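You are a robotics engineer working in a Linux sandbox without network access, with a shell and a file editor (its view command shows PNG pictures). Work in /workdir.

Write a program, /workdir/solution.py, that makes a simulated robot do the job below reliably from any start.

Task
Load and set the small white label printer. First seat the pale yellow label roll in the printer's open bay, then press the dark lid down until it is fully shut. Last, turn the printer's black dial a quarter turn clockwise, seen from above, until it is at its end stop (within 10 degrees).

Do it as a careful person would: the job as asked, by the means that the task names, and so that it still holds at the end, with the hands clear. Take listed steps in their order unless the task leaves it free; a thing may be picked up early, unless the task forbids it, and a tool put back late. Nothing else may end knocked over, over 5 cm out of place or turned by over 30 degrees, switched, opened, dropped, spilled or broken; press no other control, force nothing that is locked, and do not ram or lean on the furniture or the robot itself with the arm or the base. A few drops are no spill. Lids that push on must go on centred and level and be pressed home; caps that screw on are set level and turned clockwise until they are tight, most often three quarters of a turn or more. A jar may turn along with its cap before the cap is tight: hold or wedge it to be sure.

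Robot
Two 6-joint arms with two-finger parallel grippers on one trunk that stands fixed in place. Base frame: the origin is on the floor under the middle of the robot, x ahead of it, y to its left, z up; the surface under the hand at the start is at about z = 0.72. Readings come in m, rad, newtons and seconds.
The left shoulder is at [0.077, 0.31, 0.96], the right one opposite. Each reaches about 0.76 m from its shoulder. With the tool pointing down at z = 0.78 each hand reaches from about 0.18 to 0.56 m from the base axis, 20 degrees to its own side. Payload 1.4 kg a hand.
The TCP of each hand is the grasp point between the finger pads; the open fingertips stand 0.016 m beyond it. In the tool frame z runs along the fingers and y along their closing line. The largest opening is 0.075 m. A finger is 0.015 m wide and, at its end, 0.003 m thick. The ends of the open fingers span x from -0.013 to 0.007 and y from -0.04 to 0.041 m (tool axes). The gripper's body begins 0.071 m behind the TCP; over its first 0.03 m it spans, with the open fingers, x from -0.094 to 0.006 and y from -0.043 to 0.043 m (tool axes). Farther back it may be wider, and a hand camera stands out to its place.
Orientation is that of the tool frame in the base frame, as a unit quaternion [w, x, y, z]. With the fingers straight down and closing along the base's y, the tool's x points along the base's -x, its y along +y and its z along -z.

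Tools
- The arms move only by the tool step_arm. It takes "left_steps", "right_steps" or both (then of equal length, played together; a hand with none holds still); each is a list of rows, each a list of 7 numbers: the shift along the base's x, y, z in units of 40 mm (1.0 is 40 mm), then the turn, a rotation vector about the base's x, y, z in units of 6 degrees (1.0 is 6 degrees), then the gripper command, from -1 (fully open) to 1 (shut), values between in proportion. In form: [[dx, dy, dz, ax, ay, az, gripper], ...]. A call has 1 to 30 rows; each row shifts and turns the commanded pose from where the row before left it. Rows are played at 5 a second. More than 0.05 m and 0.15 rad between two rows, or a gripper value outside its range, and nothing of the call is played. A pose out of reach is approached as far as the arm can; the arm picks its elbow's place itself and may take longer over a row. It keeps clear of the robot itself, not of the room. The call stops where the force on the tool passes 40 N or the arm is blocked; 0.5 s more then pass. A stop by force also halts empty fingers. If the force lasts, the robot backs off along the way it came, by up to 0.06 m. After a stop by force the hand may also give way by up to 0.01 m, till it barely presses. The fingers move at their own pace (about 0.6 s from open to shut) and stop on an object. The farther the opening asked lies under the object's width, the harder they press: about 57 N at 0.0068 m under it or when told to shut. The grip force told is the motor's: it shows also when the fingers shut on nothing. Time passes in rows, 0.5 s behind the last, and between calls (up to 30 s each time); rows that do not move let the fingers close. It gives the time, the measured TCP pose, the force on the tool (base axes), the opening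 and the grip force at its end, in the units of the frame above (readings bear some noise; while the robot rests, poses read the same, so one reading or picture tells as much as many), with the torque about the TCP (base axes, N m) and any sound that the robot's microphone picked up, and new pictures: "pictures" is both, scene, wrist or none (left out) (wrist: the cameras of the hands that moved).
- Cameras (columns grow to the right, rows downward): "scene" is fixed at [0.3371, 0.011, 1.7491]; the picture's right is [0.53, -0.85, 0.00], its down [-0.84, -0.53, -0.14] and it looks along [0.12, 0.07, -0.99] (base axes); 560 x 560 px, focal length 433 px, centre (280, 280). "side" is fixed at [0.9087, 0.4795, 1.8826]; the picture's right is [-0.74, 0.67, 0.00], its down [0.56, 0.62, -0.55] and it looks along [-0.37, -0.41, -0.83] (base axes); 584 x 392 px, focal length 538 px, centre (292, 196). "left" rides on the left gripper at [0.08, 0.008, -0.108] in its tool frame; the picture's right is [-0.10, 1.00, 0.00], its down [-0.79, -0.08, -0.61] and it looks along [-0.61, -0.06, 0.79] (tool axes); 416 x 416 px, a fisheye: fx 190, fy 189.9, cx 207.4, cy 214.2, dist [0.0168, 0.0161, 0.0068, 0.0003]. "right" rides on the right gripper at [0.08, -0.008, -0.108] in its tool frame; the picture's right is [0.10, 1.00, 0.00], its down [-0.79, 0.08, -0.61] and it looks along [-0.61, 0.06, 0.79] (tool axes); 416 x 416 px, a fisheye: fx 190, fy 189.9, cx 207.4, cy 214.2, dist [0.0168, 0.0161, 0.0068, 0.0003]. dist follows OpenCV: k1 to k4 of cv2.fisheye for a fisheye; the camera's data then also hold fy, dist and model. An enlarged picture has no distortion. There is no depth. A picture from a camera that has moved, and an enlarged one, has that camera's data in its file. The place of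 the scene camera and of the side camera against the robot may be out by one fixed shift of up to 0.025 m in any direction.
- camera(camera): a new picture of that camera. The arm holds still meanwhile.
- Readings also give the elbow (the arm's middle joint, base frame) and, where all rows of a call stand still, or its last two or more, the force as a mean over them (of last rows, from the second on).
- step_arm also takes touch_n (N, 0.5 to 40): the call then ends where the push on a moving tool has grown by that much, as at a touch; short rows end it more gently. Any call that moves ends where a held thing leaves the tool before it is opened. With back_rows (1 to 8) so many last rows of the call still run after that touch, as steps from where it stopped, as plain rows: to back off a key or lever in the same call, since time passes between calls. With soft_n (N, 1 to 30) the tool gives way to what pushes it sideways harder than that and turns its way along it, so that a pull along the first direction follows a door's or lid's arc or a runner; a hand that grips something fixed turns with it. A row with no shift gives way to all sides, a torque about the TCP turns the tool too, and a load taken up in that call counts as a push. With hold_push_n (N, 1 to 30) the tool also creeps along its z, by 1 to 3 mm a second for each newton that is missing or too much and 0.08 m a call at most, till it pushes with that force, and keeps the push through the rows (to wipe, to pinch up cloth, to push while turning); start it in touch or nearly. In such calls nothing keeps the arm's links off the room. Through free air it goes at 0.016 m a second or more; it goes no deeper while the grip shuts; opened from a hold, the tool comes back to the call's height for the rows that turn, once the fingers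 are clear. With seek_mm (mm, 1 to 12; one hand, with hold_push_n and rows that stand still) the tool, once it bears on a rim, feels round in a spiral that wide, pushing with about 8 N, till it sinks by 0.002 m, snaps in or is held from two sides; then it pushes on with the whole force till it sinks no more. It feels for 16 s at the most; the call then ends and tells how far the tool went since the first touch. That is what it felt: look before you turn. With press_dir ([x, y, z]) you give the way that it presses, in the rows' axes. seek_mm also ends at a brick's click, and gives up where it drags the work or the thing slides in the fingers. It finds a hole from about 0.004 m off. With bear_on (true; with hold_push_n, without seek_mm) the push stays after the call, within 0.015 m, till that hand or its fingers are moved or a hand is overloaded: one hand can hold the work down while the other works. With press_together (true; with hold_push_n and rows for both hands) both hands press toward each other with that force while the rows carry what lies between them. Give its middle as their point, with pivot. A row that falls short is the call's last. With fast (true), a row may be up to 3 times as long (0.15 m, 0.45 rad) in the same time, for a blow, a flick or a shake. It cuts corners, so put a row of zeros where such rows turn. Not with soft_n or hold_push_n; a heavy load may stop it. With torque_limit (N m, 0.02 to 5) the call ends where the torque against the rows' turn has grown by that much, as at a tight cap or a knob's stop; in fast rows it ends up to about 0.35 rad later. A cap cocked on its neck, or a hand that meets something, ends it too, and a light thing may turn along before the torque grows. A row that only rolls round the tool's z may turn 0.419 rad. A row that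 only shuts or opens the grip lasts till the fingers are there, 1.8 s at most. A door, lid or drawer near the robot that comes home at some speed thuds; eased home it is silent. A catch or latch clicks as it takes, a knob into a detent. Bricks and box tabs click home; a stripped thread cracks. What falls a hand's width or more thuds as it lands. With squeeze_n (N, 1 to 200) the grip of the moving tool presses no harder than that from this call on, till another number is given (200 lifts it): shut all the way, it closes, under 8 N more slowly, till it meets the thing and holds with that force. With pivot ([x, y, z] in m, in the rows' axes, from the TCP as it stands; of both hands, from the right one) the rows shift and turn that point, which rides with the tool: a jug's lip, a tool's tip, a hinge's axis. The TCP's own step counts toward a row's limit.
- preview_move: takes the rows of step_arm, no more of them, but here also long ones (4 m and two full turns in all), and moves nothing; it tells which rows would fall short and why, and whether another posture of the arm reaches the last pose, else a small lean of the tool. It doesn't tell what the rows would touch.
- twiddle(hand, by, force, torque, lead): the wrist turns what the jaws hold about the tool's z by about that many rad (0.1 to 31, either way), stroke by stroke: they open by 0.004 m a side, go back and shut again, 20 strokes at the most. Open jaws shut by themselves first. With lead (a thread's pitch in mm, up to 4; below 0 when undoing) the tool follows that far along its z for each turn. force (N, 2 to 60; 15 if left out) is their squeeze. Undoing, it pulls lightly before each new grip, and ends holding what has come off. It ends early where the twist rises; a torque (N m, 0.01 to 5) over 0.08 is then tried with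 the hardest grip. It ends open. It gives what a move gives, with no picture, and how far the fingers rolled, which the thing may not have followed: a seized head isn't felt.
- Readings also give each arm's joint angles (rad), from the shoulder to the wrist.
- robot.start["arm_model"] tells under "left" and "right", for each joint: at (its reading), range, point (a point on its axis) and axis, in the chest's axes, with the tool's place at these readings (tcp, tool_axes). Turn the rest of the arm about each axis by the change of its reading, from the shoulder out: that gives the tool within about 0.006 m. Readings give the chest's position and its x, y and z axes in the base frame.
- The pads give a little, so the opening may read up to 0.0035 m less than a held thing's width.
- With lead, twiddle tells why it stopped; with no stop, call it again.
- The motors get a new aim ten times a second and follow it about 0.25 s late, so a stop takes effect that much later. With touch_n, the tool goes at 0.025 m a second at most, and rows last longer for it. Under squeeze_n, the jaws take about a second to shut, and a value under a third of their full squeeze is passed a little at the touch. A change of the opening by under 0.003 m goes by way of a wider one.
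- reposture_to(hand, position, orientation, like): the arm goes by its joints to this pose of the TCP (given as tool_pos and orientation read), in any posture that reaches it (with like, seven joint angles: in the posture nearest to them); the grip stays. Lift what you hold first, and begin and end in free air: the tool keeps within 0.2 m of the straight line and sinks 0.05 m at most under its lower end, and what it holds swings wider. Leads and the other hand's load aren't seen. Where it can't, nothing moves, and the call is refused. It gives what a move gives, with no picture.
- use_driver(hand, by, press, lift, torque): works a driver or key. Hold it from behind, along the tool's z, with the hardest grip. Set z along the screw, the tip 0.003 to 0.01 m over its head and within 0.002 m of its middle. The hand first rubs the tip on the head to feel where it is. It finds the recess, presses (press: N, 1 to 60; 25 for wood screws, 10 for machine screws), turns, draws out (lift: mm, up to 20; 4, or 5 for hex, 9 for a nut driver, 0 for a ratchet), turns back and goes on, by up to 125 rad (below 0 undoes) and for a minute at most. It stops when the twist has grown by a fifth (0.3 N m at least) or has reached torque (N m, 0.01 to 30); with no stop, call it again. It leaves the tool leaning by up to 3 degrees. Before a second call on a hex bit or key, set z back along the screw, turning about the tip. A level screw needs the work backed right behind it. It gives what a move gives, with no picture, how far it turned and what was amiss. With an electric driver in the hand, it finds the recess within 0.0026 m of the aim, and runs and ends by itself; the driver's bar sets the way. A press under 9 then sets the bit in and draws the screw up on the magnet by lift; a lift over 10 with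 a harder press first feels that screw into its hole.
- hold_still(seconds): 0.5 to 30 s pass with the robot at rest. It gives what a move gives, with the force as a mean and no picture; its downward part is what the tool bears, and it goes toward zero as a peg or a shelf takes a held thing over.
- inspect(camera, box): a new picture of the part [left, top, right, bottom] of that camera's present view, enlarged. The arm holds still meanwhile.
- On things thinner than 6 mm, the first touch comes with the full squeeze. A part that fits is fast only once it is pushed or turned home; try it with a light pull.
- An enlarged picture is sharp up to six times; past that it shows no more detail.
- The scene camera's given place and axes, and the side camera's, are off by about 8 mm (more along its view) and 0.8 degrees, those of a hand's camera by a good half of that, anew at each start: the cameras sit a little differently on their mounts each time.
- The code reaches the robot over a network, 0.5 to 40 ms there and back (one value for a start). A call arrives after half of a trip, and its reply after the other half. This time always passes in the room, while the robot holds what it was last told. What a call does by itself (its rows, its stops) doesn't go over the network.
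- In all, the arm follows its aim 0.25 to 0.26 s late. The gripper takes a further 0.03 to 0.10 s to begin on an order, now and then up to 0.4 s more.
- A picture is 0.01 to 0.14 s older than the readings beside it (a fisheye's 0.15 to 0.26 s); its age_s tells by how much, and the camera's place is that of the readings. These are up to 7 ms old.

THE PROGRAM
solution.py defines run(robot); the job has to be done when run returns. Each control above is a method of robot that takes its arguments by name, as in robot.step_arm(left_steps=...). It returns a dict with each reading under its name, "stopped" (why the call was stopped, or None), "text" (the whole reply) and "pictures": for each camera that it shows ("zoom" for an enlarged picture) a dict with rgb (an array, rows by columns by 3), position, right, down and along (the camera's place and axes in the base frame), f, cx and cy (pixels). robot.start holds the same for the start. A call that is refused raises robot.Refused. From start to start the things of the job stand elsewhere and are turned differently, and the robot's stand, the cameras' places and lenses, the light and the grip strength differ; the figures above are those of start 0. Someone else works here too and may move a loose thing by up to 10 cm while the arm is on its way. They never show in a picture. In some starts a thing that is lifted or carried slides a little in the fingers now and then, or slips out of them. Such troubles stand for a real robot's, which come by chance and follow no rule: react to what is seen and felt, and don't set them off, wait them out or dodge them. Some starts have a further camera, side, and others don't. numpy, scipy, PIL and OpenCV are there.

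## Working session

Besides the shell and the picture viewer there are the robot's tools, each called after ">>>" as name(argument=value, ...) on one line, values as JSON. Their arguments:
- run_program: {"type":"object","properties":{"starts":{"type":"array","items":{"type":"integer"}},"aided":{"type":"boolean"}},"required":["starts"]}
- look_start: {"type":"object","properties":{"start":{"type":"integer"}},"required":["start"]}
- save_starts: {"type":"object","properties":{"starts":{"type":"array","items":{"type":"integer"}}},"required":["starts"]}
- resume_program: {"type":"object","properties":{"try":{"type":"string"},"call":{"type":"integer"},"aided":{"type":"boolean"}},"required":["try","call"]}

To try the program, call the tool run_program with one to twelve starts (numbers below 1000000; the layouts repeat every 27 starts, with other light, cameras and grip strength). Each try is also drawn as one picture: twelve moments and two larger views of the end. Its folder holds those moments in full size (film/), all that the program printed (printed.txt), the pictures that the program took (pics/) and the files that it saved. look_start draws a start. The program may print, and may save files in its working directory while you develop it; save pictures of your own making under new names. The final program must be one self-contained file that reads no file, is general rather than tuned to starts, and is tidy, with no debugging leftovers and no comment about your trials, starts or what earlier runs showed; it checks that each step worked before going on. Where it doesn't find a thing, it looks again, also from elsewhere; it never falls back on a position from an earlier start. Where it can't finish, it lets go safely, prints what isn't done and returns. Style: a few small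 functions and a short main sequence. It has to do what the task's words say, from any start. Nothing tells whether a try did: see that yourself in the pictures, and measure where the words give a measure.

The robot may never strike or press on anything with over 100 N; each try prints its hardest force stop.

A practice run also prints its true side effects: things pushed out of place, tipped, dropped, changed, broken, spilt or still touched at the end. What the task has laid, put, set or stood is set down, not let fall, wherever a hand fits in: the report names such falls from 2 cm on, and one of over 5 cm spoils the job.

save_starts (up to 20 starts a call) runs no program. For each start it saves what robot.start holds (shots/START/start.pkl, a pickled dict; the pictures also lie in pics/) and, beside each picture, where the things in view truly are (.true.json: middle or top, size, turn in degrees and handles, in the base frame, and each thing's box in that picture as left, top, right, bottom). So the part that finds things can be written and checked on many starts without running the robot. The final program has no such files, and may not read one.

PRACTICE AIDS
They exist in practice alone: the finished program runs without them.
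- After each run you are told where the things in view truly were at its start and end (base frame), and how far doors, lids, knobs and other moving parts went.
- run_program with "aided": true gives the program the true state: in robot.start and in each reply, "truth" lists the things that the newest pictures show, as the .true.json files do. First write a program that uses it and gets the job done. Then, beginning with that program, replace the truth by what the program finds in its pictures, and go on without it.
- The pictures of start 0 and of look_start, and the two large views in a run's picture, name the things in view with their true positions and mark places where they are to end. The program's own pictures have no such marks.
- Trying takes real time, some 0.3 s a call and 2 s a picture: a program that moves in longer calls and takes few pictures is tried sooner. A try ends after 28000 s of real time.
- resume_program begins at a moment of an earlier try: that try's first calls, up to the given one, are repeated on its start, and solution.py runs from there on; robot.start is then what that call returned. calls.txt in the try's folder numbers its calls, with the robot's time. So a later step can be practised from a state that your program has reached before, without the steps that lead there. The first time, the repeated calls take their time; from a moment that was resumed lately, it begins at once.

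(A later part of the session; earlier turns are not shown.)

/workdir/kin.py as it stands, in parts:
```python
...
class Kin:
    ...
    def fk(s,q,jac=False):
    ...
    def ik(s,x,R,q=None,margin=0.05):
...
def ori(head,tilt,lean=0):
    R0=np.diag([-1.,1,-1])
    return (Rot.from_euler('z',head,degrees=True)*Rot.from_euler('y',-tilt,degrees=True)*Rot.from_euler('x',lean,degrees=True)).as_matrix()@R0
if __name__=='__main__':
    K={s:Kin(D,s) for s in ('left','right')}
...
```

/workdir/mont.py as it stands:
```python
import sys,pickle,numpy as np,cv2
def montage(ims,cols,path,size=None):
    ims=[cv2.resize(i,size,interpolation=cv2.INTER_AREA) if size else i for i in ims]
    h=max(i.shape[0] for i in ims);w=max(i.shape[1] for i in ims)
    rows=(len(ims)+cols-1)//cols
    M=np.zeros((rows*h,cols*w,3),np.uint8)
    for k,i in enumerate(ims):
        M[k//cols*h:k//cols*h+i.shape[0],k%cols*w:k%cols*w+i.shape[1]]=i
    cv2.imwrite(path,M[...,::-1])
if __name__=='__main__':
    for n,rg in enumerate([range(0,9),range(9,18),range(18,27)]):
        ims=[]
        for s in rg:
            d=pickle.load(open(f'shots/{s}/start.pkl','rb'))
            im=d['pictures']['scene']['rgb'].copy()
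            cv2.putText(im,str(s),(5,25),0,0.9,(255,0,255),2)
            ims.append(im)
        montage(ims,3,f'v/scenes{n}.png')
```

View /workdir/v/z.png

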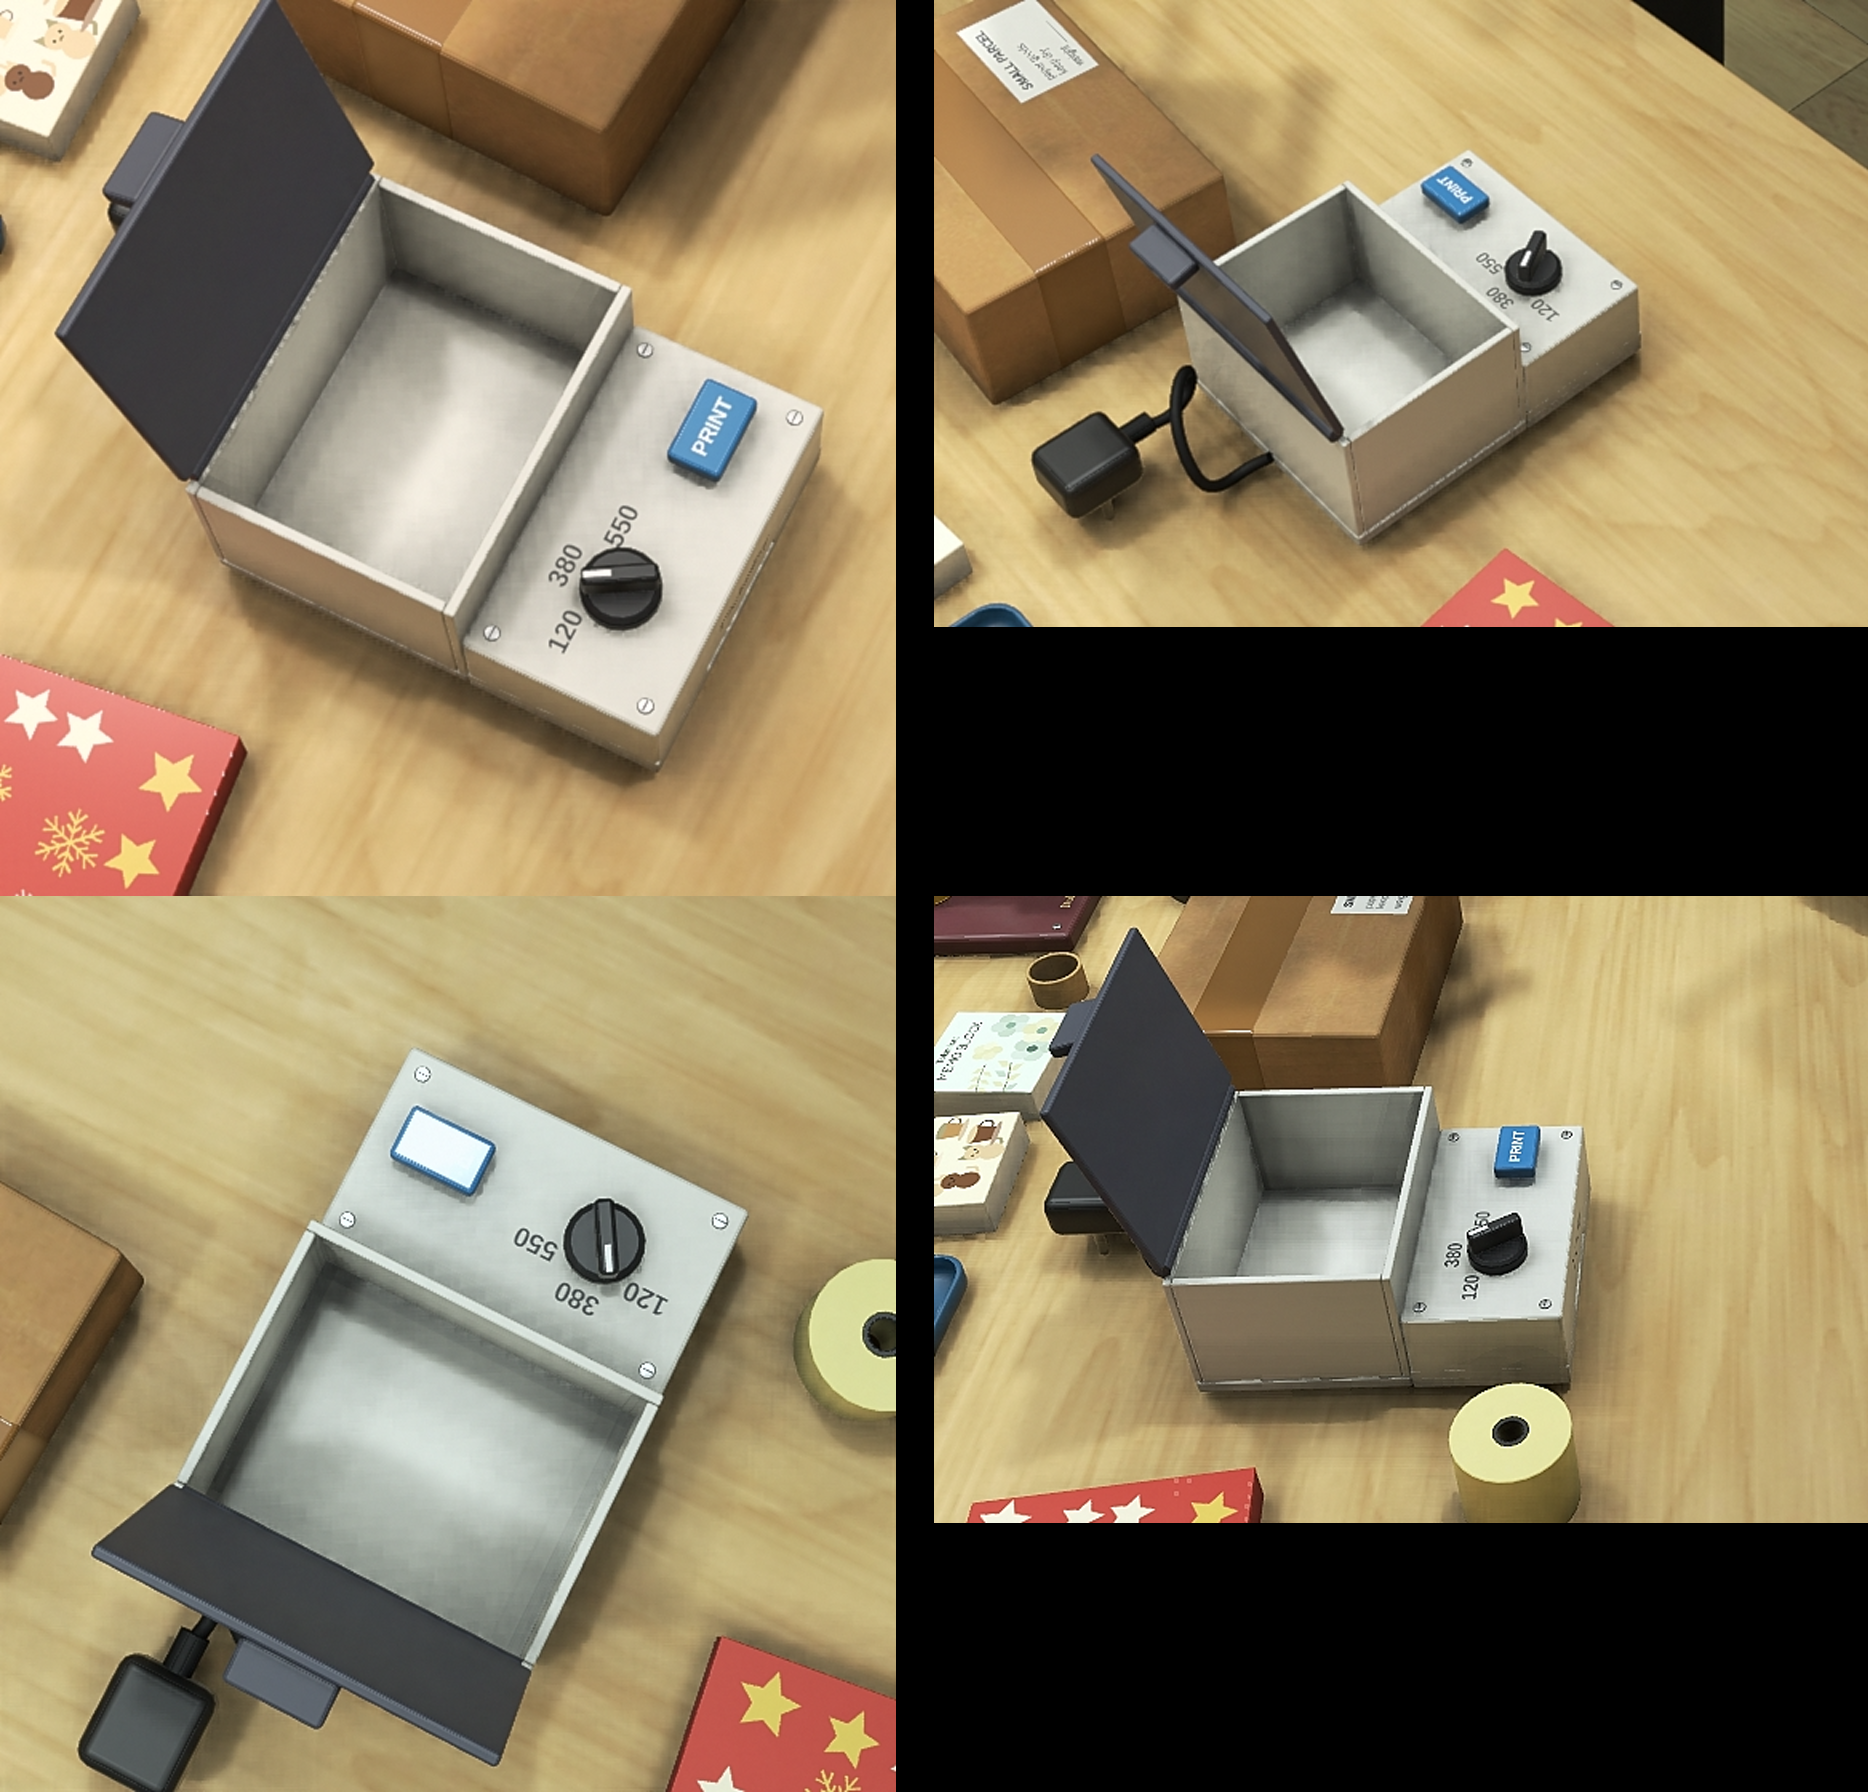

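```bash
cd /workdir; cat > ba.py <<'E'
import pickle,numpy as np
from scipy.spatial.transform import Rotation as Rot
from scipy.optimize import least_squares
obs=[dict(rBR=(378,174),rBL=(190,484),rFR=(632,290),rFL=(452,616),dFR=(823,411),dFL=(658,737),dBL=(468,645),sFR=(794,417),sBR=(645,350),sBL=(492,633),sFL=(645,706),key=(713,425),disc=(621,584),ridge=(620,574),lidL=(57,335),flBR=(392,270),bFL=(657,771),kBR=(707,378),kFL=(720,472),tabR=(150,112),tabL=(103,190)),
dict(rFR=(1346,181),rFL=(1518,329),rBL=(1347,445),dFR=(1469,151),dFL=(1637,287),sFR=(1467,162),sFL=(1616,285),sBL=(1526,347),key=(1455,190),ridge=(1533,248),disc=(1533,268),lidR=(1094,157),lidL=(1270,318),flFR=(1353,285),bFL=(1640,348),bBL=(1359,542),tabR=(1131,238),tabL=(1172,279)),
dict(dFR=(413,1047),dFL=(748,1213),rFR=(312,1220),rFL=(663,1394),sFR=(422,1074),sFL=(720,1220),sBR=(347,1219),sBL=(647,1370),key=(443,1150),disc=(604,1240),ridge=(607,1237),lidR=(93,1553),lidL=(499,1762),tabR=(223,1680),tabL=(322,1728),kBR=(390,1156),kFL=(497,1144)),
dict(rFR=(1431,1087),rFL=(1393,1278),rBL=(1166,1279),rBR=(1236,1091),dFR=(1586,1126),dFL=(1563,1319),dBL=(1404,1321),sFR=(1566,1135),sBR=(1453,1137),sFL=(1546,1304),sBL=(1420,1307),key=(1517,1146),disc=(1498,1246),ridge=(1494,1222),lidR=(1134,929),lidL=(1043,1113),flBR=(1263,1189),bFL=(1568,1388),bBL=(1199,1391),kBR=(1501,1125),kFL=(1535,1168))]
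off=[(0,0),(934,0),(0,896),(934,896)]
pics=[];Ps=[]
for s in (3,15):
    D=pickle.load(open(f'runs/005_start{s}/log.pkl','rb'))
    for e in D['log'][:2]:pics.append(e['pic']);Ps.append(np.array(D['truth']['price label printer']['centre'][:2]+[0.72]))
names=sorted({n for o in obs for n in o if sum(n in q for q in obs)>1})
Rp=Rot.from_euler('z',-135,degrees=True).as_matrix()
fix=dict(rBR=(.065,.0865,.078),rBL=(-.065,.0865,.078),rFR=(.065,None,.078),rFL=(-.065,None,.078),dFR=(.065,-.0865,None),dFL=(-.065,-.0865,None),bFL=(None,None,0),bBL=(None,None,0))
def res(x):
    X=dict(zip(names,x[24:].reshape(-1,3)));r=[]
    for i,(o,p) in enumerate(zip(obs,pics)):
        d=x[6*i:6*i+6]
        C=Rot.from_rotvec(d[3:]).as_matrix()@np.array([p['right'],p['down'],p['along']]).T
        for n,uv in o.items():
            if n not in X:continue
            c=C.T@(Rp@X[n]+Ps[i]-p['position']-d[:3])
            r+=[p['cx']+p['f']*c[0]/c[2]-(uv[0]-off[i][0]+.5)/1.6,p['cy']+p['f']*c[1]/c[2]-(uv[1]-off[i][1]+.5)/1.6]
        r+=list(d[:3]/0.02)+list(d[3:]/0.012)
    for n,f in fix.items():
        for k in range(3):
            if f[k] is not None:r.append((X[n][k]-f[k])/0.0005)
    return np.array(r)
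s=least_squares(res,np.r_[np.zeros(24),np.tile([0,0,.05],len(names))])
print(np.round(s.x[:24].reshape(4,6),4),np.std(s.fun))
for n,X in zip(names,s.x[24:].reshape(-1,3)):print(n,np.round(X*1000,1))
E
python3 ba.py
```

```text
[[ 0.0105 -0.004   0.0073  0.0021 -0.0134 -0.0042]
 [ 0.0142 -0.0046 -0.0128  0.0043  0.0019  0.0044]
 [ 0.0052  0.0005  0.0008 -0.0078  0.0074  0.0008]
 [ 0.0033  0.0096 -0.011  -0.0015  0.0067  0.0006]] 0.6738036227284476
bBL [-62.5  87.5   0.5]
bFL [-64.6 -86.3   0.2]
dBL [-65.2 -15.5  49. ]
dFL [-64.9 -86.8  47.4]
dFR [ 65.2 -86.4  48.4]
disc [-24.9 -53.7  55.2]
flBR [57.2 83.1 16.3]
kBR [ 53.6 -46.5  60.7]
kFL [ 23.3 -66.4  60.9]
key [ 38.5 -56.3  60.5]
lidL [-66.5 112.7 181.2]
lidR [ 64.3 113.5 179.7]
rBL [-64.8  86.8  78. ]
rBR [64.9 86.4 77.9]
rFL [-65.4 -13.   77.5]
rFR [ 65.1 -12.1  77.9]
ridge [-25.8 -53.6  70.3]
sBL [-57.9 -21.3  49.7]
sBR [ 57.5 -20.9  50.2]
sFL [-57.7 -79.   49.7]
sFR [ 57.7 -78.5  50.4]
tabL [-17.  127.2 176.9]
tabR [ 13.8 127.9 177.2]
```

```bash
cd /workdir; cat > clear.py <<'E'
from kin import *
import itertools
from scipy.optimize import minimize,differential_evolution
def boxpts(lo,hi,n=3):
    return np.array(list(itertools.product(*[np.linspace(a,b,n) for a,b in zip(lo,hi)])))
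def hand(w):
    P=[]
    for z in np.arange(0.016,-0.07,-0.004):
        t=0.003+0.28*(0.016-z);back=max(-0.094,-0.003-1.1*(0.016-z))
        for x in np.linspace(back,0.007,5):
            for s in(-1,1):P+=[(x,s*w/2,z),(x,s*(w/2+t),z)]
    P=np.array(P)
    body=boxpts((-.094,-.055,-.10),(.006,.055,-.071),5)
    cube=boxpts((-.012,)*3,(.012,)*3)@Rot.from_euler('y',-37.5,degrees=True).as_matrix().T+(.092,.009,-.124)
    stalk=np.array([(x,.005,-.119) for x in np.linspace(0,.08,9)])
    return np.vstack([P,body,cube,stalk]),len(P),len(P)+len(body)
B=[((-.065,-.0865,0),(.065,-.0135,.05)),((-.065,-.0135,0),(.065,-.0085,.078)),((-.065,.0815,0),(.065,.0865,.078)),((-.065,-.0135,0),(-.06,.0865,.078)),((.06,-.0135,0),(.065,.0865,.078)),((.023,-.0665,.05),(.054,-.0465,.061)),((-.039,-.068,.05),(-.011,-.04,.07)),((-1,-1,-1),(1,1,0))]
def sdf(P,lo,hi):
    q=np.abs(P-(np.add(lo,hi)/2))-np.subtract(hi,lo)/2
    return np.linalg.norm(np.maximum(q,0),axis=1)+np.minimum(q.max(1),0)
def clr(P):
    d=[sdf(P,*b) for b in B]
    L=(P-(0,.087,.082))@Rot.from_euler('x',-105,degrees=True).as_matrix()
    d.append(sdf(L,(-.065,-.1015,-.0025),(.065,0,.0025)))
    return np.array(d)
K={s:Kin(D,s) for s in('left','right')}
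Rp=Rot.from_euler('z',-135,degrees=True).as_matrix()
H,n1,n2=hand(0.062)
def reach(k,x,R):
    q,e=k.ik(x,R,margin=-0.0)
    P=k.fk(q,True)[3]
    return 0.516-np.linalg.norm(P[3]-P[1])-e*3
if __name__=='__main__':
  for prn in [(.546,-.05),(.581,-.015),(.546,-.121),(.581,-.086),(.51,-.086),(.475,-.05),(.546,.02)]:
    o=np.array([*prn,.72])
    for s in K:
        def f(v,show=False):
            tilt,head,dx,dy=v[0]*100,v[1]*100,v[2]/10,v[3]/10
            R=ori(-45+head,tilt);c=np.array([dx,.0365+dy,.012+.036])
            Rl=Rp.T@R
            d=clr(H@Rl.T+c)
            cr=min(.06-.026-abs(dx),.045-.026-abs(dy))
            m=reach(K[s],Rp@c+o,R)
            if show:print(prn,s,'tilt %.0f head %.0f dx %.0f dy %.0f | finger %.1f body %.1f cam %.1f roll %.1f reach %.1f'%(tilt,head,dx*1e3,dy*1e3,d[:,:n1].min()*1e3,d[:,n1:n2].min()*1e3,d[:,n2:].min()*1e3,cr*1e3,m*1e3))
            return -min(d.min(),cr+.003,m+.002)
        best=min((minimize(f,x0,method='Nelder-Mead',options=dict(initial_simplex=np.vstack([x0,x0+np.eye(4)*.06]),maxfev=150)) for x0 in ([np.array([.42,.03,0,.03])] if s=='left' else [np.array([.35,.1,0,0]),np.array([.3,.25,0,0])])),key=lambda r:r.fun)
        f(best.x,True)
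E
time python3 clear.py
```

```text
(0.546, -0.05) left tilt 38 head 9 dx -5 dy 7 | finger 9.3 body 21.8 cam 24.6 roll 11.6 reach 7.3
(0.546, -0.05) right tilt 33 head 8 dx -4 dy 6 | finger 10.3 body 13.6 cam 34.1 roll 13.4 reach 13.2
(0.581, -0.015) left tilt 41 head 4 dx -3 dy 6 | finger 8.4 body 19.9 cam 21.3 roll 12.9 reach 6.4
(0.581, -0.015) right tilt 40 head 27 dx 2 dy -4 | finger -1.1 body 20.1 cam 19.5 roll 15.0 reach 20.7
(0.546, -0.121) left tilt 49 head 0 dx -1 dy 6 | finger 4.3 body 12.0 cam 13.3 roll 12.6 reach 2.3
(0.546, -0.121) right tilt 34 head 9 dx -5 dy 6 | finger 10.2 body 14.5 cam 32.9 roll 12.5 reach 49.4
(0.581, -0.086) left tilt 49 head -0 dx -1 dy 1 | finger 1.9 body 14.1 cam 19.0 roll 18.4 reach -0.2
(0.581, -0.086) right tilt 36 head 9 dx -5 dy 6 | finger 9.8 body 18.9 cam 30.5 roll 12.6 reach 7.8
(0.51, -0.086) left tilt 37 head 10 dx -6 dy 8 | finger 9.6 body 20.0 cam 27.0 roll 11.0 reach 7.6
(0.51, -0.086) right tilt 34 head 9 dx -5 dy 6 | finger 10.2 body 14.5 cam 32.9 roll 12.5 reach 64.7
(0.475, -0.05) left tilt 28 head 7 dx -3 dy -2 | finger 10.8 body 13.9 cam 43.3 roll 16.7 reach 32.5
(0.475, -0.05) right tilt 34 head 9 dx -5 dy 6 | finger 10.2 body 14.5 cam 32.9 roll 12.5 reach 73.3
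(0.546, 0.02) left tilt 28 head 7 dx -3 dy -2 | finger 10.8 body 13.9 cam 43.3 roll 16.7 reach 14.5
(0.546, 0.02) right tilt 41 head 18 dx -6 dy 11 | finger 4.8 body 18.5 cam 16.5 roll 8.1 reach 2.8
real	1m5.757s
user	1m5.621s
sys	0m0.130s
```

```bash
cd /workdir; cat > vis.py <<'E'
import itertools

import cv2
import numpy as np
from scipy.ndimage import map_coordinates
from scipy.spatial.transform import Rotation

COUNTER_Z = 0.72

# Printer frame: origin under its middle, x to its right, y toward the hinge, z up.
DECK_Z, RIM_Z, FLOOR_Z = 0.0495, 0.078, 0.012
BAY = np.array([0.0, 0.0365, FLOOR_Z])
BAY_HALF = np.array([0.06, 0.045])
HINGE = np.array([0.0, 0.087, 0.082])
LID_LENGTH, LID_OPEN = 0.1015, 105.0
DIAL = np.array([-0.025, -0.0537, 0.0])
DISC_Z, RIDGE_Z = 0.056, 0.0703
ROLL_RADIUS, ROLL_HEIGHT = 0.026, 0.045

WHITE, BLACK, SLATE = (215, 212, 203), (35, 35, 35), (58, 57, 66)
BLUE, YELLOW, WOOD = (85, 145, 190), (215, 208, 130), (200, 165, 105)


def frame(pos=(0, 0, 0), **turns):
    """A 4x4 pose from a position and turns in degrees about moving axes, in the order given."""
    pose = np.eye(4)
    for axis, angle in turns.items():
        pose[:3, :3] = pose[:3, :3] @ Rotation.from_euler(axis, angle, degrees=True).as_matrix()
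    pose[:3, 3] = pos
    return pose


def apply(pose, points):
    return np.asarray(points) @ pose[:3, :3].T + pose[:3, 3]


def nudge(pose, twist, centre):
    """The pose shifted by twist[:3] and turned by twist[3:] about its own point centre."""
    out = pose.copy()
    out[:3, :3] = Rotation.from_rotvec(twist[3:]).as_matrix() @ pose[:3, :3]
    out[:3, 3] = apply(pose, centre) + twist[:3] - out[:3, :3] @ centre
    return out


def unit(v):
    return v / (np.linalg.norm(v, axis=-1, keepdims=True) + 1e-12)


class Prism:
    """A convex outline between two heights, placed by a pose."""

    def __init__(self, outline, low, high, colour, pose=None, share=1.0):
        self.colour, self.share = np.array(colour, float), share
        self.pose = np.eye(4) if pose is None else pose
        self.outline, self.low, self.high = np.array(outline, float), low, high
        self.foot = apply(self.pose, [(*p, low) for p in outline])
        self.top = apply(self.pose, [(*p, high) for p in outline])
        up = self.pose[:3, 2]
        sides = unit(np.cross(np.roll(self.foot, -1, 0) - self.foot, up))
        self.normals = np.vstack([sides, up, -up])
        self.offsets = np.sum(self.normals * np.vstack([self.foot, self.top[0], self.foot[0]]), 1)

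    def distance(self, points):
        return (points @ self.normals.T - self.offsets).max(-1)

    def hides(self, points, eye):
        """Which points lie behind this solid, seen from the eye."""
        start = points @ self.normals.T - self.offsets + 3e-4
        rate = (eye - points) @ self.normals.T + 1e-12
        cross = -start / rate
        enter = np.where(rate < 0, cross, 0).max(1)
        return enter < np.where(rate > 0, cross, 1).min(1)

    def edges(self, eye):
        """Pairs of end points of the edges that can show from the eye."""
        facing = (self.normals @ eye > self.offsets)[:-2]
        upright = (facing != np.roll(facing, 1)) | (len(facing) < 8)
        rings = [np.stack([ring, np.roll(ring, -1, 0)], 1) for ring in (self.foot, self.top)]
        return np.vstack(rings + [np.stack([self.foot, self.top], 1)[upright]])

    def surface(self, count, rng):
        """Points spread over the faces, and their normals."""
        n = len(self.foot)
        after = np.roll(np.arange(n), -1)
        tri = [np.stack(corners, 1) for corners in (
            (self.foot, self.foot[after], self.top), (self.top[after], self.top, self.foot[after]),
            (self.top, self.top[after], np.tile(self.top.mean(0), (n, 1))),
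            (self.foot[after], self.foot, np.tile(self.foot.mean(0), (n, 1))))]
        tri = np.vstack(tri)
        normal = np.cross(tri[:, 1] - tri[:, 0], tri[:, 2] - tri[:, 0])
        area = np.cumsum(np.linalg.norm(normal, axis=1))
        pick = np.searchsorted(area, (np.arange(count) + 0.5) / count * area[-1])
        mix = rng.dirichlet(np.ones(3), count)
        return np.einsum('ij,ijk->ik', mix, tri[pick]), unit(normal[pick])


def box(x, y, z, colour=BLACK, pose=None, share=1.0):
    return Prism([(x[0], y[0]), (x[1], y[0]), (x[1], y[1]), (x[0], y[1])], *z, colour, pose, share)


def cylinder(radius, z, colour, pose=None, share=1.0):
    angle = np.linspace(0, 2 * np.pi, 32, endpoint=False)
    return Prism(radius * np.c_[np.cos(angle), np.sin(angle)], *z, colour, pose, share)


def tones(rgb):
    """Brightness, blueness and greenness; exposure and colour cast only offset them."""
    log = np.log(np.asarray(rgb, np.float32) + 12)
    return np.stack([log.mean(-1), 2 * (log[..., 2] - log[..., 1]), 5 * (log[..., 1] - log[..., 0])], -1)


class Model:
    """A thing's solids and the patch of counter around it."""

    def __init__(self, solids, ground=None):
        self.solids, self.ground = solids, ground
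        self.centre = np.mean([s.top.mean(0) for s in solids], 0)

    def visible(self, points, eye):
        return ~np.any([s.hides(points, eye) for s in self.solids], 0)

    def patches(self, eye, density):
        """Visible surface points and the tones expected there."""
        rng = np.random.default_rng(0)
        points, colours = [], []
        for solid in self.solids + ([self.ground] if self.ground else []):
            spots, normals = solid.surface(int(density * solid.share), rng)
            keep = (np.sum(unit(eye - spots) * normals, 1) > 0.15) & self.visible(spots, eye)
            points.append(spots[keep])
            colours.append(solid.colour * (0.62 + 0.38 * np.abs(normals[keep, 2:])))
        return np.vstack(points), tones(np.vstack(colours))

    def contours(self, eye, step=0.003):
        """Visible points on the edges, and the edges' directions."""
        points, tangents = [], []
        for a, b in np.vstack([s.edges(eye) for s in self.solids]):
            n = max(1, round(np.linalg.norm(b - a) / step))
            points.append(a + np.outer((np.arange(n) + 0.5) / n, b - a))
            tangents.append(np.tile(unit(b - a), (n, 1)))
        points, tangents = np.vstack(points), np.vstack(tangents)
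        keep = self.visible(points, eye)
        return points[keep], tangents[keep]


def lid_frame(angle):
    return frame(HINGE, x=-angle)


def lid_solids(angle):
    pose = lid_frame(angle)
    return [box((-0.065, 0.065), (-LID_LENGTH, 0), (-0.0025, 0.0025), SLATE, pose, 3),
            box((-0.016, 0.016), (-0.099, -0.090), (0.0025, 0.016), SLATE, pose, 0.1)]


def ridge_solid(angle):
    return box((-0.0032, 0.0032), (-0.0132, 0.0132), (DISC_Z, RIDGE_Z), BLACK, frame(DIAL, z=-angle), 0.5)


def printer_model(lid=None, dial=None):
    """The printer; the lid and the dial's ridge are left out unless their angles are given."""
    wide, deep, high = (-0.065, 0.065), (-0.0085, 0.0815), (0, RIM_Z)
    solids = [box(wide, (-0.0865, -0.0135), (0, DECK_Z), WHITE, share=5),
              box(wide, (-0.0135, -0.0085), high, WHITE), box(wide, (0.0815, 0.0865), high, WHITE),
              box((-0.065, -0.06), deep, high, WHITE), box((0.06, 0.065), deep, high, WHITE),
              box((-0.06, 0.06), deep, (0, FLOOR_Z), WHITE, share=2),
              box((0.0238, 0.0532), (-0.066, -0.0468), (DECK_Z, 0.0603), BLUE, share=1.2),
              cylinder(0.0145, (DECK_Z, DISC_Z), BLACK, frame(DIAL), 1.2)]
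    solids += [] if lid is None else lid_solids(lid)
    solids += [] if dial is None else [ridge_solid(dial)]
    return Model(solids, box((-0.095, 0.095), (-0.12, 0.07), (-0.001, 0), WOOD, share=5))


def roll_model():
    return Model([cylinder(ROLL_RADIUS, (0, ROLL_HEIGHT), YELLOW, share=6),
                  cylinder(0.0076, (ROLL_HEIGHT - 0.001, ROLL_HEIGHT + 0.0004), BLACK, share=0.6)],
                 cylinder(0.055, (-0.001, 0), WOOD, share=5))


class View:
    """A picture, its camera and the part of it that shows the room."""

    def __init__(self, picture):
        self.camera = picture
        self.eye = np.array(picture['position'], float)
        axes = np.column_stack([picture[k] for k in ('right', 'down', 'along')])
        self.axes = Rotation.from_matrix(axes).as_matrix()
        self.rgb = np.asarray(picture['rgb'], np.float32)
        self.tones = tones(cv2.GaussianBlur(self.rgb, (0, 0), 0.8))
        self.open = np.zeros(self.rgb.shape[:2], np.uint8)
        self.open[3:-3, 3:-3] = 1
        if 'dist' in picture:
            rows, cols = np.indices(self.open.shape)
            self.open[np.hypot(cols - picture['cx'], rows - picture['cy']) > 1.13 * picture['f']] = 0

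    def project(self, points):
        """Pixel indices (column, row) of points in the base frame."""
        cam, c = self.camera, (points - self.eye) @ self.axes
        if 'dist' in cam:
            off = np.hypot(c[..., 0], c[..., 1]) + 1e-12
            theta = np.arctan2(off, c[..., 2])
            scale = theta * np.polyval([*cam['dist'][::-1], 1], theta ** 2) / off
        else:
            scale = 1 / np.maximum(c[..., 2], 1e-3)
        focal = [cam['f'], cam.get('fy', cam['f'])]
        return c[..., :2] * scale[..., None] * focal + [cam['cx'] - 0.5, cam['cy'] - 0.5]

    def index(self, pixels):
        height, width = self.open.shape
        cols, rows = np.moveaxis(np.rint(pixels).astype(int), -1, 0)
        return np.clip(rows, 0, height - 1), np.clip(cols, 0, width - 1)

    def sample(self, image, pixels):
        at = [pixels[..., 1], pixels[..., 0]]
        return np.stack([map_coordinates(image[..., k], at, order=1, mode='nearest') for k in range(3)], -1)

    def eye_in(self, pose):
        return apply(np.linalg.inv(pose), self.eye)


def likeness(view, points, expected):
    """Correlation of seen and expected tones, for each of several placings of the points."""
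    index = view.index(view.project(points))
    shown = view.open[index][..., None].astype(np.float32)
    count = shown.sum(-2, keepdims=True) + 1e-6
    seen, expected = (shown * (t - (t * shown).sum(-2, keepdims=True) / count) for t in (view.tones[index], expected))
    power = [(t * t).sum((-1, -2)) + 0.01 * count[..., 0, 0] for t in (seen, expected)]
    cover = np.minimum(1, count[..., 0, 0] / (0.6 * points.shape[-2]))
    return cover * (seen * expected).sum((-1, -2)) / np.sqrt(power[0] * power[1])


def search(view, model, pose, spread, rounds=10):
    """The likeliest pose near the given one, by a cross-entropy search, and its score."""
    rng = np.random.default_rng(0)
    mean, cov = np.zeros(6), np.diag(np.square(spread) + 1e-12)
    for step in range(rounds):
        if step % 4 == 0:
            points, expected = model.patches(view.eye_in(nudge(pose, mean, model.centre)), 50)
            points = (points - model.centre) @ pose[:3, :3].T
        twists = rng.multivariate_normal(mean, cov, 1200 if step == 0 else 300)
        turned = points @ Rotation.from_rotvec(twists[:, 3:]).as_matrix().transpose(0, 2, 1)
        scores = likeness(view, turned + (apply(pose, model.centre) + twists[:, :3])[:, None], expected)
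        best = twists[np.argsort(-scores)[:25]]
        mean, cov = best.mean(0), 0.3 * cov + 0.9 * np.cov(best.T)
    return nudge(pose, mean, model.centre), scores.max()


def edge_offsets(view, points, tangents, reach):
    """For each contour point: its pixel, the normal there, the way to the picture's edge and that edge's strength."""
    pixels = view.project(points)
    along = unit(view.project(points + 1e-4 * tangents) - pixels)
    normals = along[:, ::-1] * [1, -1]
    steps = np.arange(-reach - 1, reach + 1.01, 0.5)
    line = pixels[:, None] + steps[:, None] * normals[:, None]
    profile = sum(view.sample(view.rgb, line + k * along[:, None]) for k in (-1.5, 0, 1.5)) / 3
    profile = np.sqrt(profile + 5)
    slope = np.linalg.norm(profile[:, 2:] - profile[:, :-2], axis=2)
    inner, steps = slope[:, 1:-1], steps[2:-2]
    peaks = (inner >= slope[:, :-2]) & (inner > slope[:, 2:])
    at = np.argmax(peaks * inner * np.exp(-0.5 * (steps / (0.6 * reach)) ** 2), 1)
    rows = np.arange(len(at))
    before, peak, after = (slope[rows, at + k] for k in range(3))
    offset = steps[at] + np.clip(0.25 * (after - before) / (np.abs(2 * peak - before - after) + 1e-6), -0.25, 0.25)
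    shown = view.open[view.index(line)].all(1)
    return pixels, normals, offset, np.where(shown, peak * peaks[rows, at], np.nan)


def align(view, model, pose, spread):
    """The pose that puts the model's edges on the picture's, and the share of edges that then match."""
    spread = np.asarray(spread) + 1e-6
    total = np.zeros(6)
    for reach in (6, 5, 4, 3, 3, 2, 2):
        points, tangents = model.contours(view.eye_in(pose))
        pixels, normals, offset, strength = edge_offsets(view, apply(pose, points), tangents @ pose[:3, :3].T, reach)
        trust = np.nan_to_num(np.minimum(strength, 1.5) / 1.5)
        moved = [view.project(apply(nudge(pose, 1e-5 * e, model.centre), points)) for e in np.eye(6)]
        jac = np.stack([np.sum((m - pixels) * normals, 1) / 1e-5 for m in moved], 1)
        step = np.zeros(6)
        for _ in range(8):
            weight = 0.1 * trust / (1 + ((offset - jac @ step) / (0.3 * reach)) ** 2) ** 2
            step = np.linalg.solve((jac.T * weight) @ jac + np.diag(spread ** -2),
                                   (jac.T * weight) @ offset - total / spread ** 2)
        pose, total = nudge(pose, step, model.centre), total + step
    matched = (np.abs(offset - jac @ step) < 1.0) & (trust > 0.2)
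    return pose, matched.sum() / max(np.isfinite(strength).sum(), 0.3 * len(points), 1)
E
cat > dev.py <<'E'
from vis import *
import pickle,time
from mont import montage
def overlay(view,model,pose,scale=2,col=(255,0,255),im=None):
    if im is None:
        im=view.rgb.copy();im[view.open==0]*=0.6
        im=cv2.resize(im.astype(np.uint8),None,fx=scale,fy=scale,interpolation=cv2.INTER_CUBIC)
    p,_=model.contours(view.eye_in(pose))
    for u,v in (view.project(apply(pose,p))+.5)*scale-.5:
        if abs(u)<5000 and abs(v)<5000: cv2.circle(im,(int(round(u*8)),int(round(v*8))),7,col,-1,cv2.LINE_AA,3)
    return im
def toolpose(r,s):
    q=r[s+'_orientation'];T=np.eye(4);T[:3,:3]=Rotation.from_quat([*q[1:],q[0]]).as_matrix();T[:3,3]=r[s+'_tool_pos'];return T
def show6(T):
    return '%s mm %s deg'%(np.round(T[:3,3]*1000,1),np.round(np.degrees(Rotation.from_matrix(T[:3,:3]).as_rotvec()),1))
def true_printer(T):
    t=T['price label printer'];return frame([*t['centre'][:2],.72],z=t['yaw'])
def mask_hand(view,tool,w):
    for s in(-1,1):
        P=[]
        for z in np.linspace(.02,-.07,8):
            t=.006+.28*(.016-z)
            for x in(.010,max(-.094,-.006-1.1*(.016-z))):P+=[(x,s*(w/2-.004),z),(x,s*(w/2+t),z)]
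        cv2.fillConvexPoly(view.open,cv2.convexHull(view.project(apply(tool,P)).astype(np.int32)),0)
    P=list(itertools.product((-.094,.008),(-.06,0,.06),(-.066,-.13)))
    cv2.fillConvexPoly(view.open,cv2.convexHull(view.project(apply(tool,P)).astype(np.int32)),0)
E
cat > t1.py <<'E'
from dev import *
import sys
ims=[]
for run in sys.argv[1:]:
    D=pickle.load(open(f'runs/{run}/log.pkl','rb'))
    Pt=true_printer(D['truth']);M=printer_model(105,-30)
    for e in D['log']:
        if e['zoom']:continue
        v=View(e['pic']);tool=toolpose(e['read'],e['cam']);mask_hand(v,tool,e['read'][e['cam']+'_gripper_width'])
        t=time.time()
        P1,sc=search(v,M,Pt,[.015]*3+[.05]*3)
        P2,q=align(v,M,P1,[.02]*3+[.06]*3)
        true=Pt@np.linalg.inv(P2)@tool
        E=np.linalg.inv(tool)@true
        print(run,e['tag'],'sc %.2f q %.2f t %.2f'%(sc,q,time.time()-t),'tool-frame err',show6(E),'| base',np.round((true-tool)[:3,3]*1000,1),'| search-align',np.round((apply(P2,M.centre)-apply(P1,M.centre))*1000,1))
        ims.append(overlay(v,M,P2))
montage(ims[2:6]+ims[8:10],3,'v/z.png')
E
python3 t1.py 005_start3 005_start15
```

```text
005_start3 roll_far sc 0.76 q 0.78 t 1.23 tool-frame err [-8.6 14.1 -9.2] mm [-1.3  4.3  6.1] deg | base [ 2.2 14.  12.6] | search-align [-3.2 17.4  4. ]
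005_start3 roll_near sc 0.73 q 0.87 t 1.18 tool-frame err [-0.3 17.4 -0.4] mm [-0.2  3.6  5.9] deg | base [ 2.5 17.2  0.6] | search-align [ 8.5 -6.1  1.7]
005_start3 bay_far sc 0.83 q 0.74 t 1.24 tool-frame err [4.3 3.1 7.8] mm [-1.1  2.5  4.2] deg | base [ 4.   0.6 -8.5] | search-align [-4.2  3.8  4.2]
005_start3 bay_near sc 0.88 q 0.71 t 1.06 tool-frame err [5.5 4.6 7.8] mm [-1.7  1.7  4.2] deg | base [ 4.4  2.3 -9.3] | search-align [-0.5  1.9  4. ]
005_start3 dial sc 0.83 q 0.80 t 0.96 tool-frame err [2.8 3.2 6.9] mm [-2.   1.9  4.6] deg | base [ 2.3  2.7 -7.3] | search-align [-2.3  3.3  1. ]
005_start3 lid sc 0.88 q 0.78 t 1.18 tool-frame err [-2.9 -3.7 -2.6] mm [ 2.8  2.  -0.6] deg | base [ 1.5 -3.5  3.7] | search-align [ -9.2 -13.4  22. ]
005_start15 roll_far sc 0.86 q 0.90 t 1.08 tool-frame err [5.4 2.2 0.2] mm [-0.1  1.5 -1.9] deg | base [-3.2  3.1 -3.8] | search-align [-5.3  7.   4.3]
005_start15 roll_near sc 0.86 q 0.78 t 0.96 tool-frame err [ 9.7  8.  -7.1] mm [-0.9  2.2 -2.1] deg | base [-9.4 10.9 -1.1] | search-align [-1.1 -1.1  1.1]
005_start15 bay_far sc 0.82 q 0.85 t 1.06 tool-frame err [7.5 2.7 0.4] mm [-0.1  1.8 -2.2] deg | base [-1.9  5.3 -5.6] | search-align [-3.   4.9  3.1]
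005_start15 bay_near sc 0.88 q 0.71 t 1.15 tool-frame err [9.2 4.2 0.6] mm [-0.9  1.7 -2. ] deg | base [-1.7  7.2 -7. ] | search-align [-1.9  2.1  3.2]
005_start15 dial sc 0.84 q 0.84 t 1.03 tool-frame err [6.3 3.4 0.9] mm [-0.9  1.5 -2.1] deg | base [-3.7  4.5 -4.2] | search-align [-2.6  3.6  2.6]
005_start15 lid sc 0.88 q 0.81 t 1.04 tool-frame err [ 2.1 -0.2 -7.9] mm [-1.9  1.5 -0.5] deg | base [-6.1 -1.3  5.3] | search-align [ -9.2 -10.8  20.6]
```

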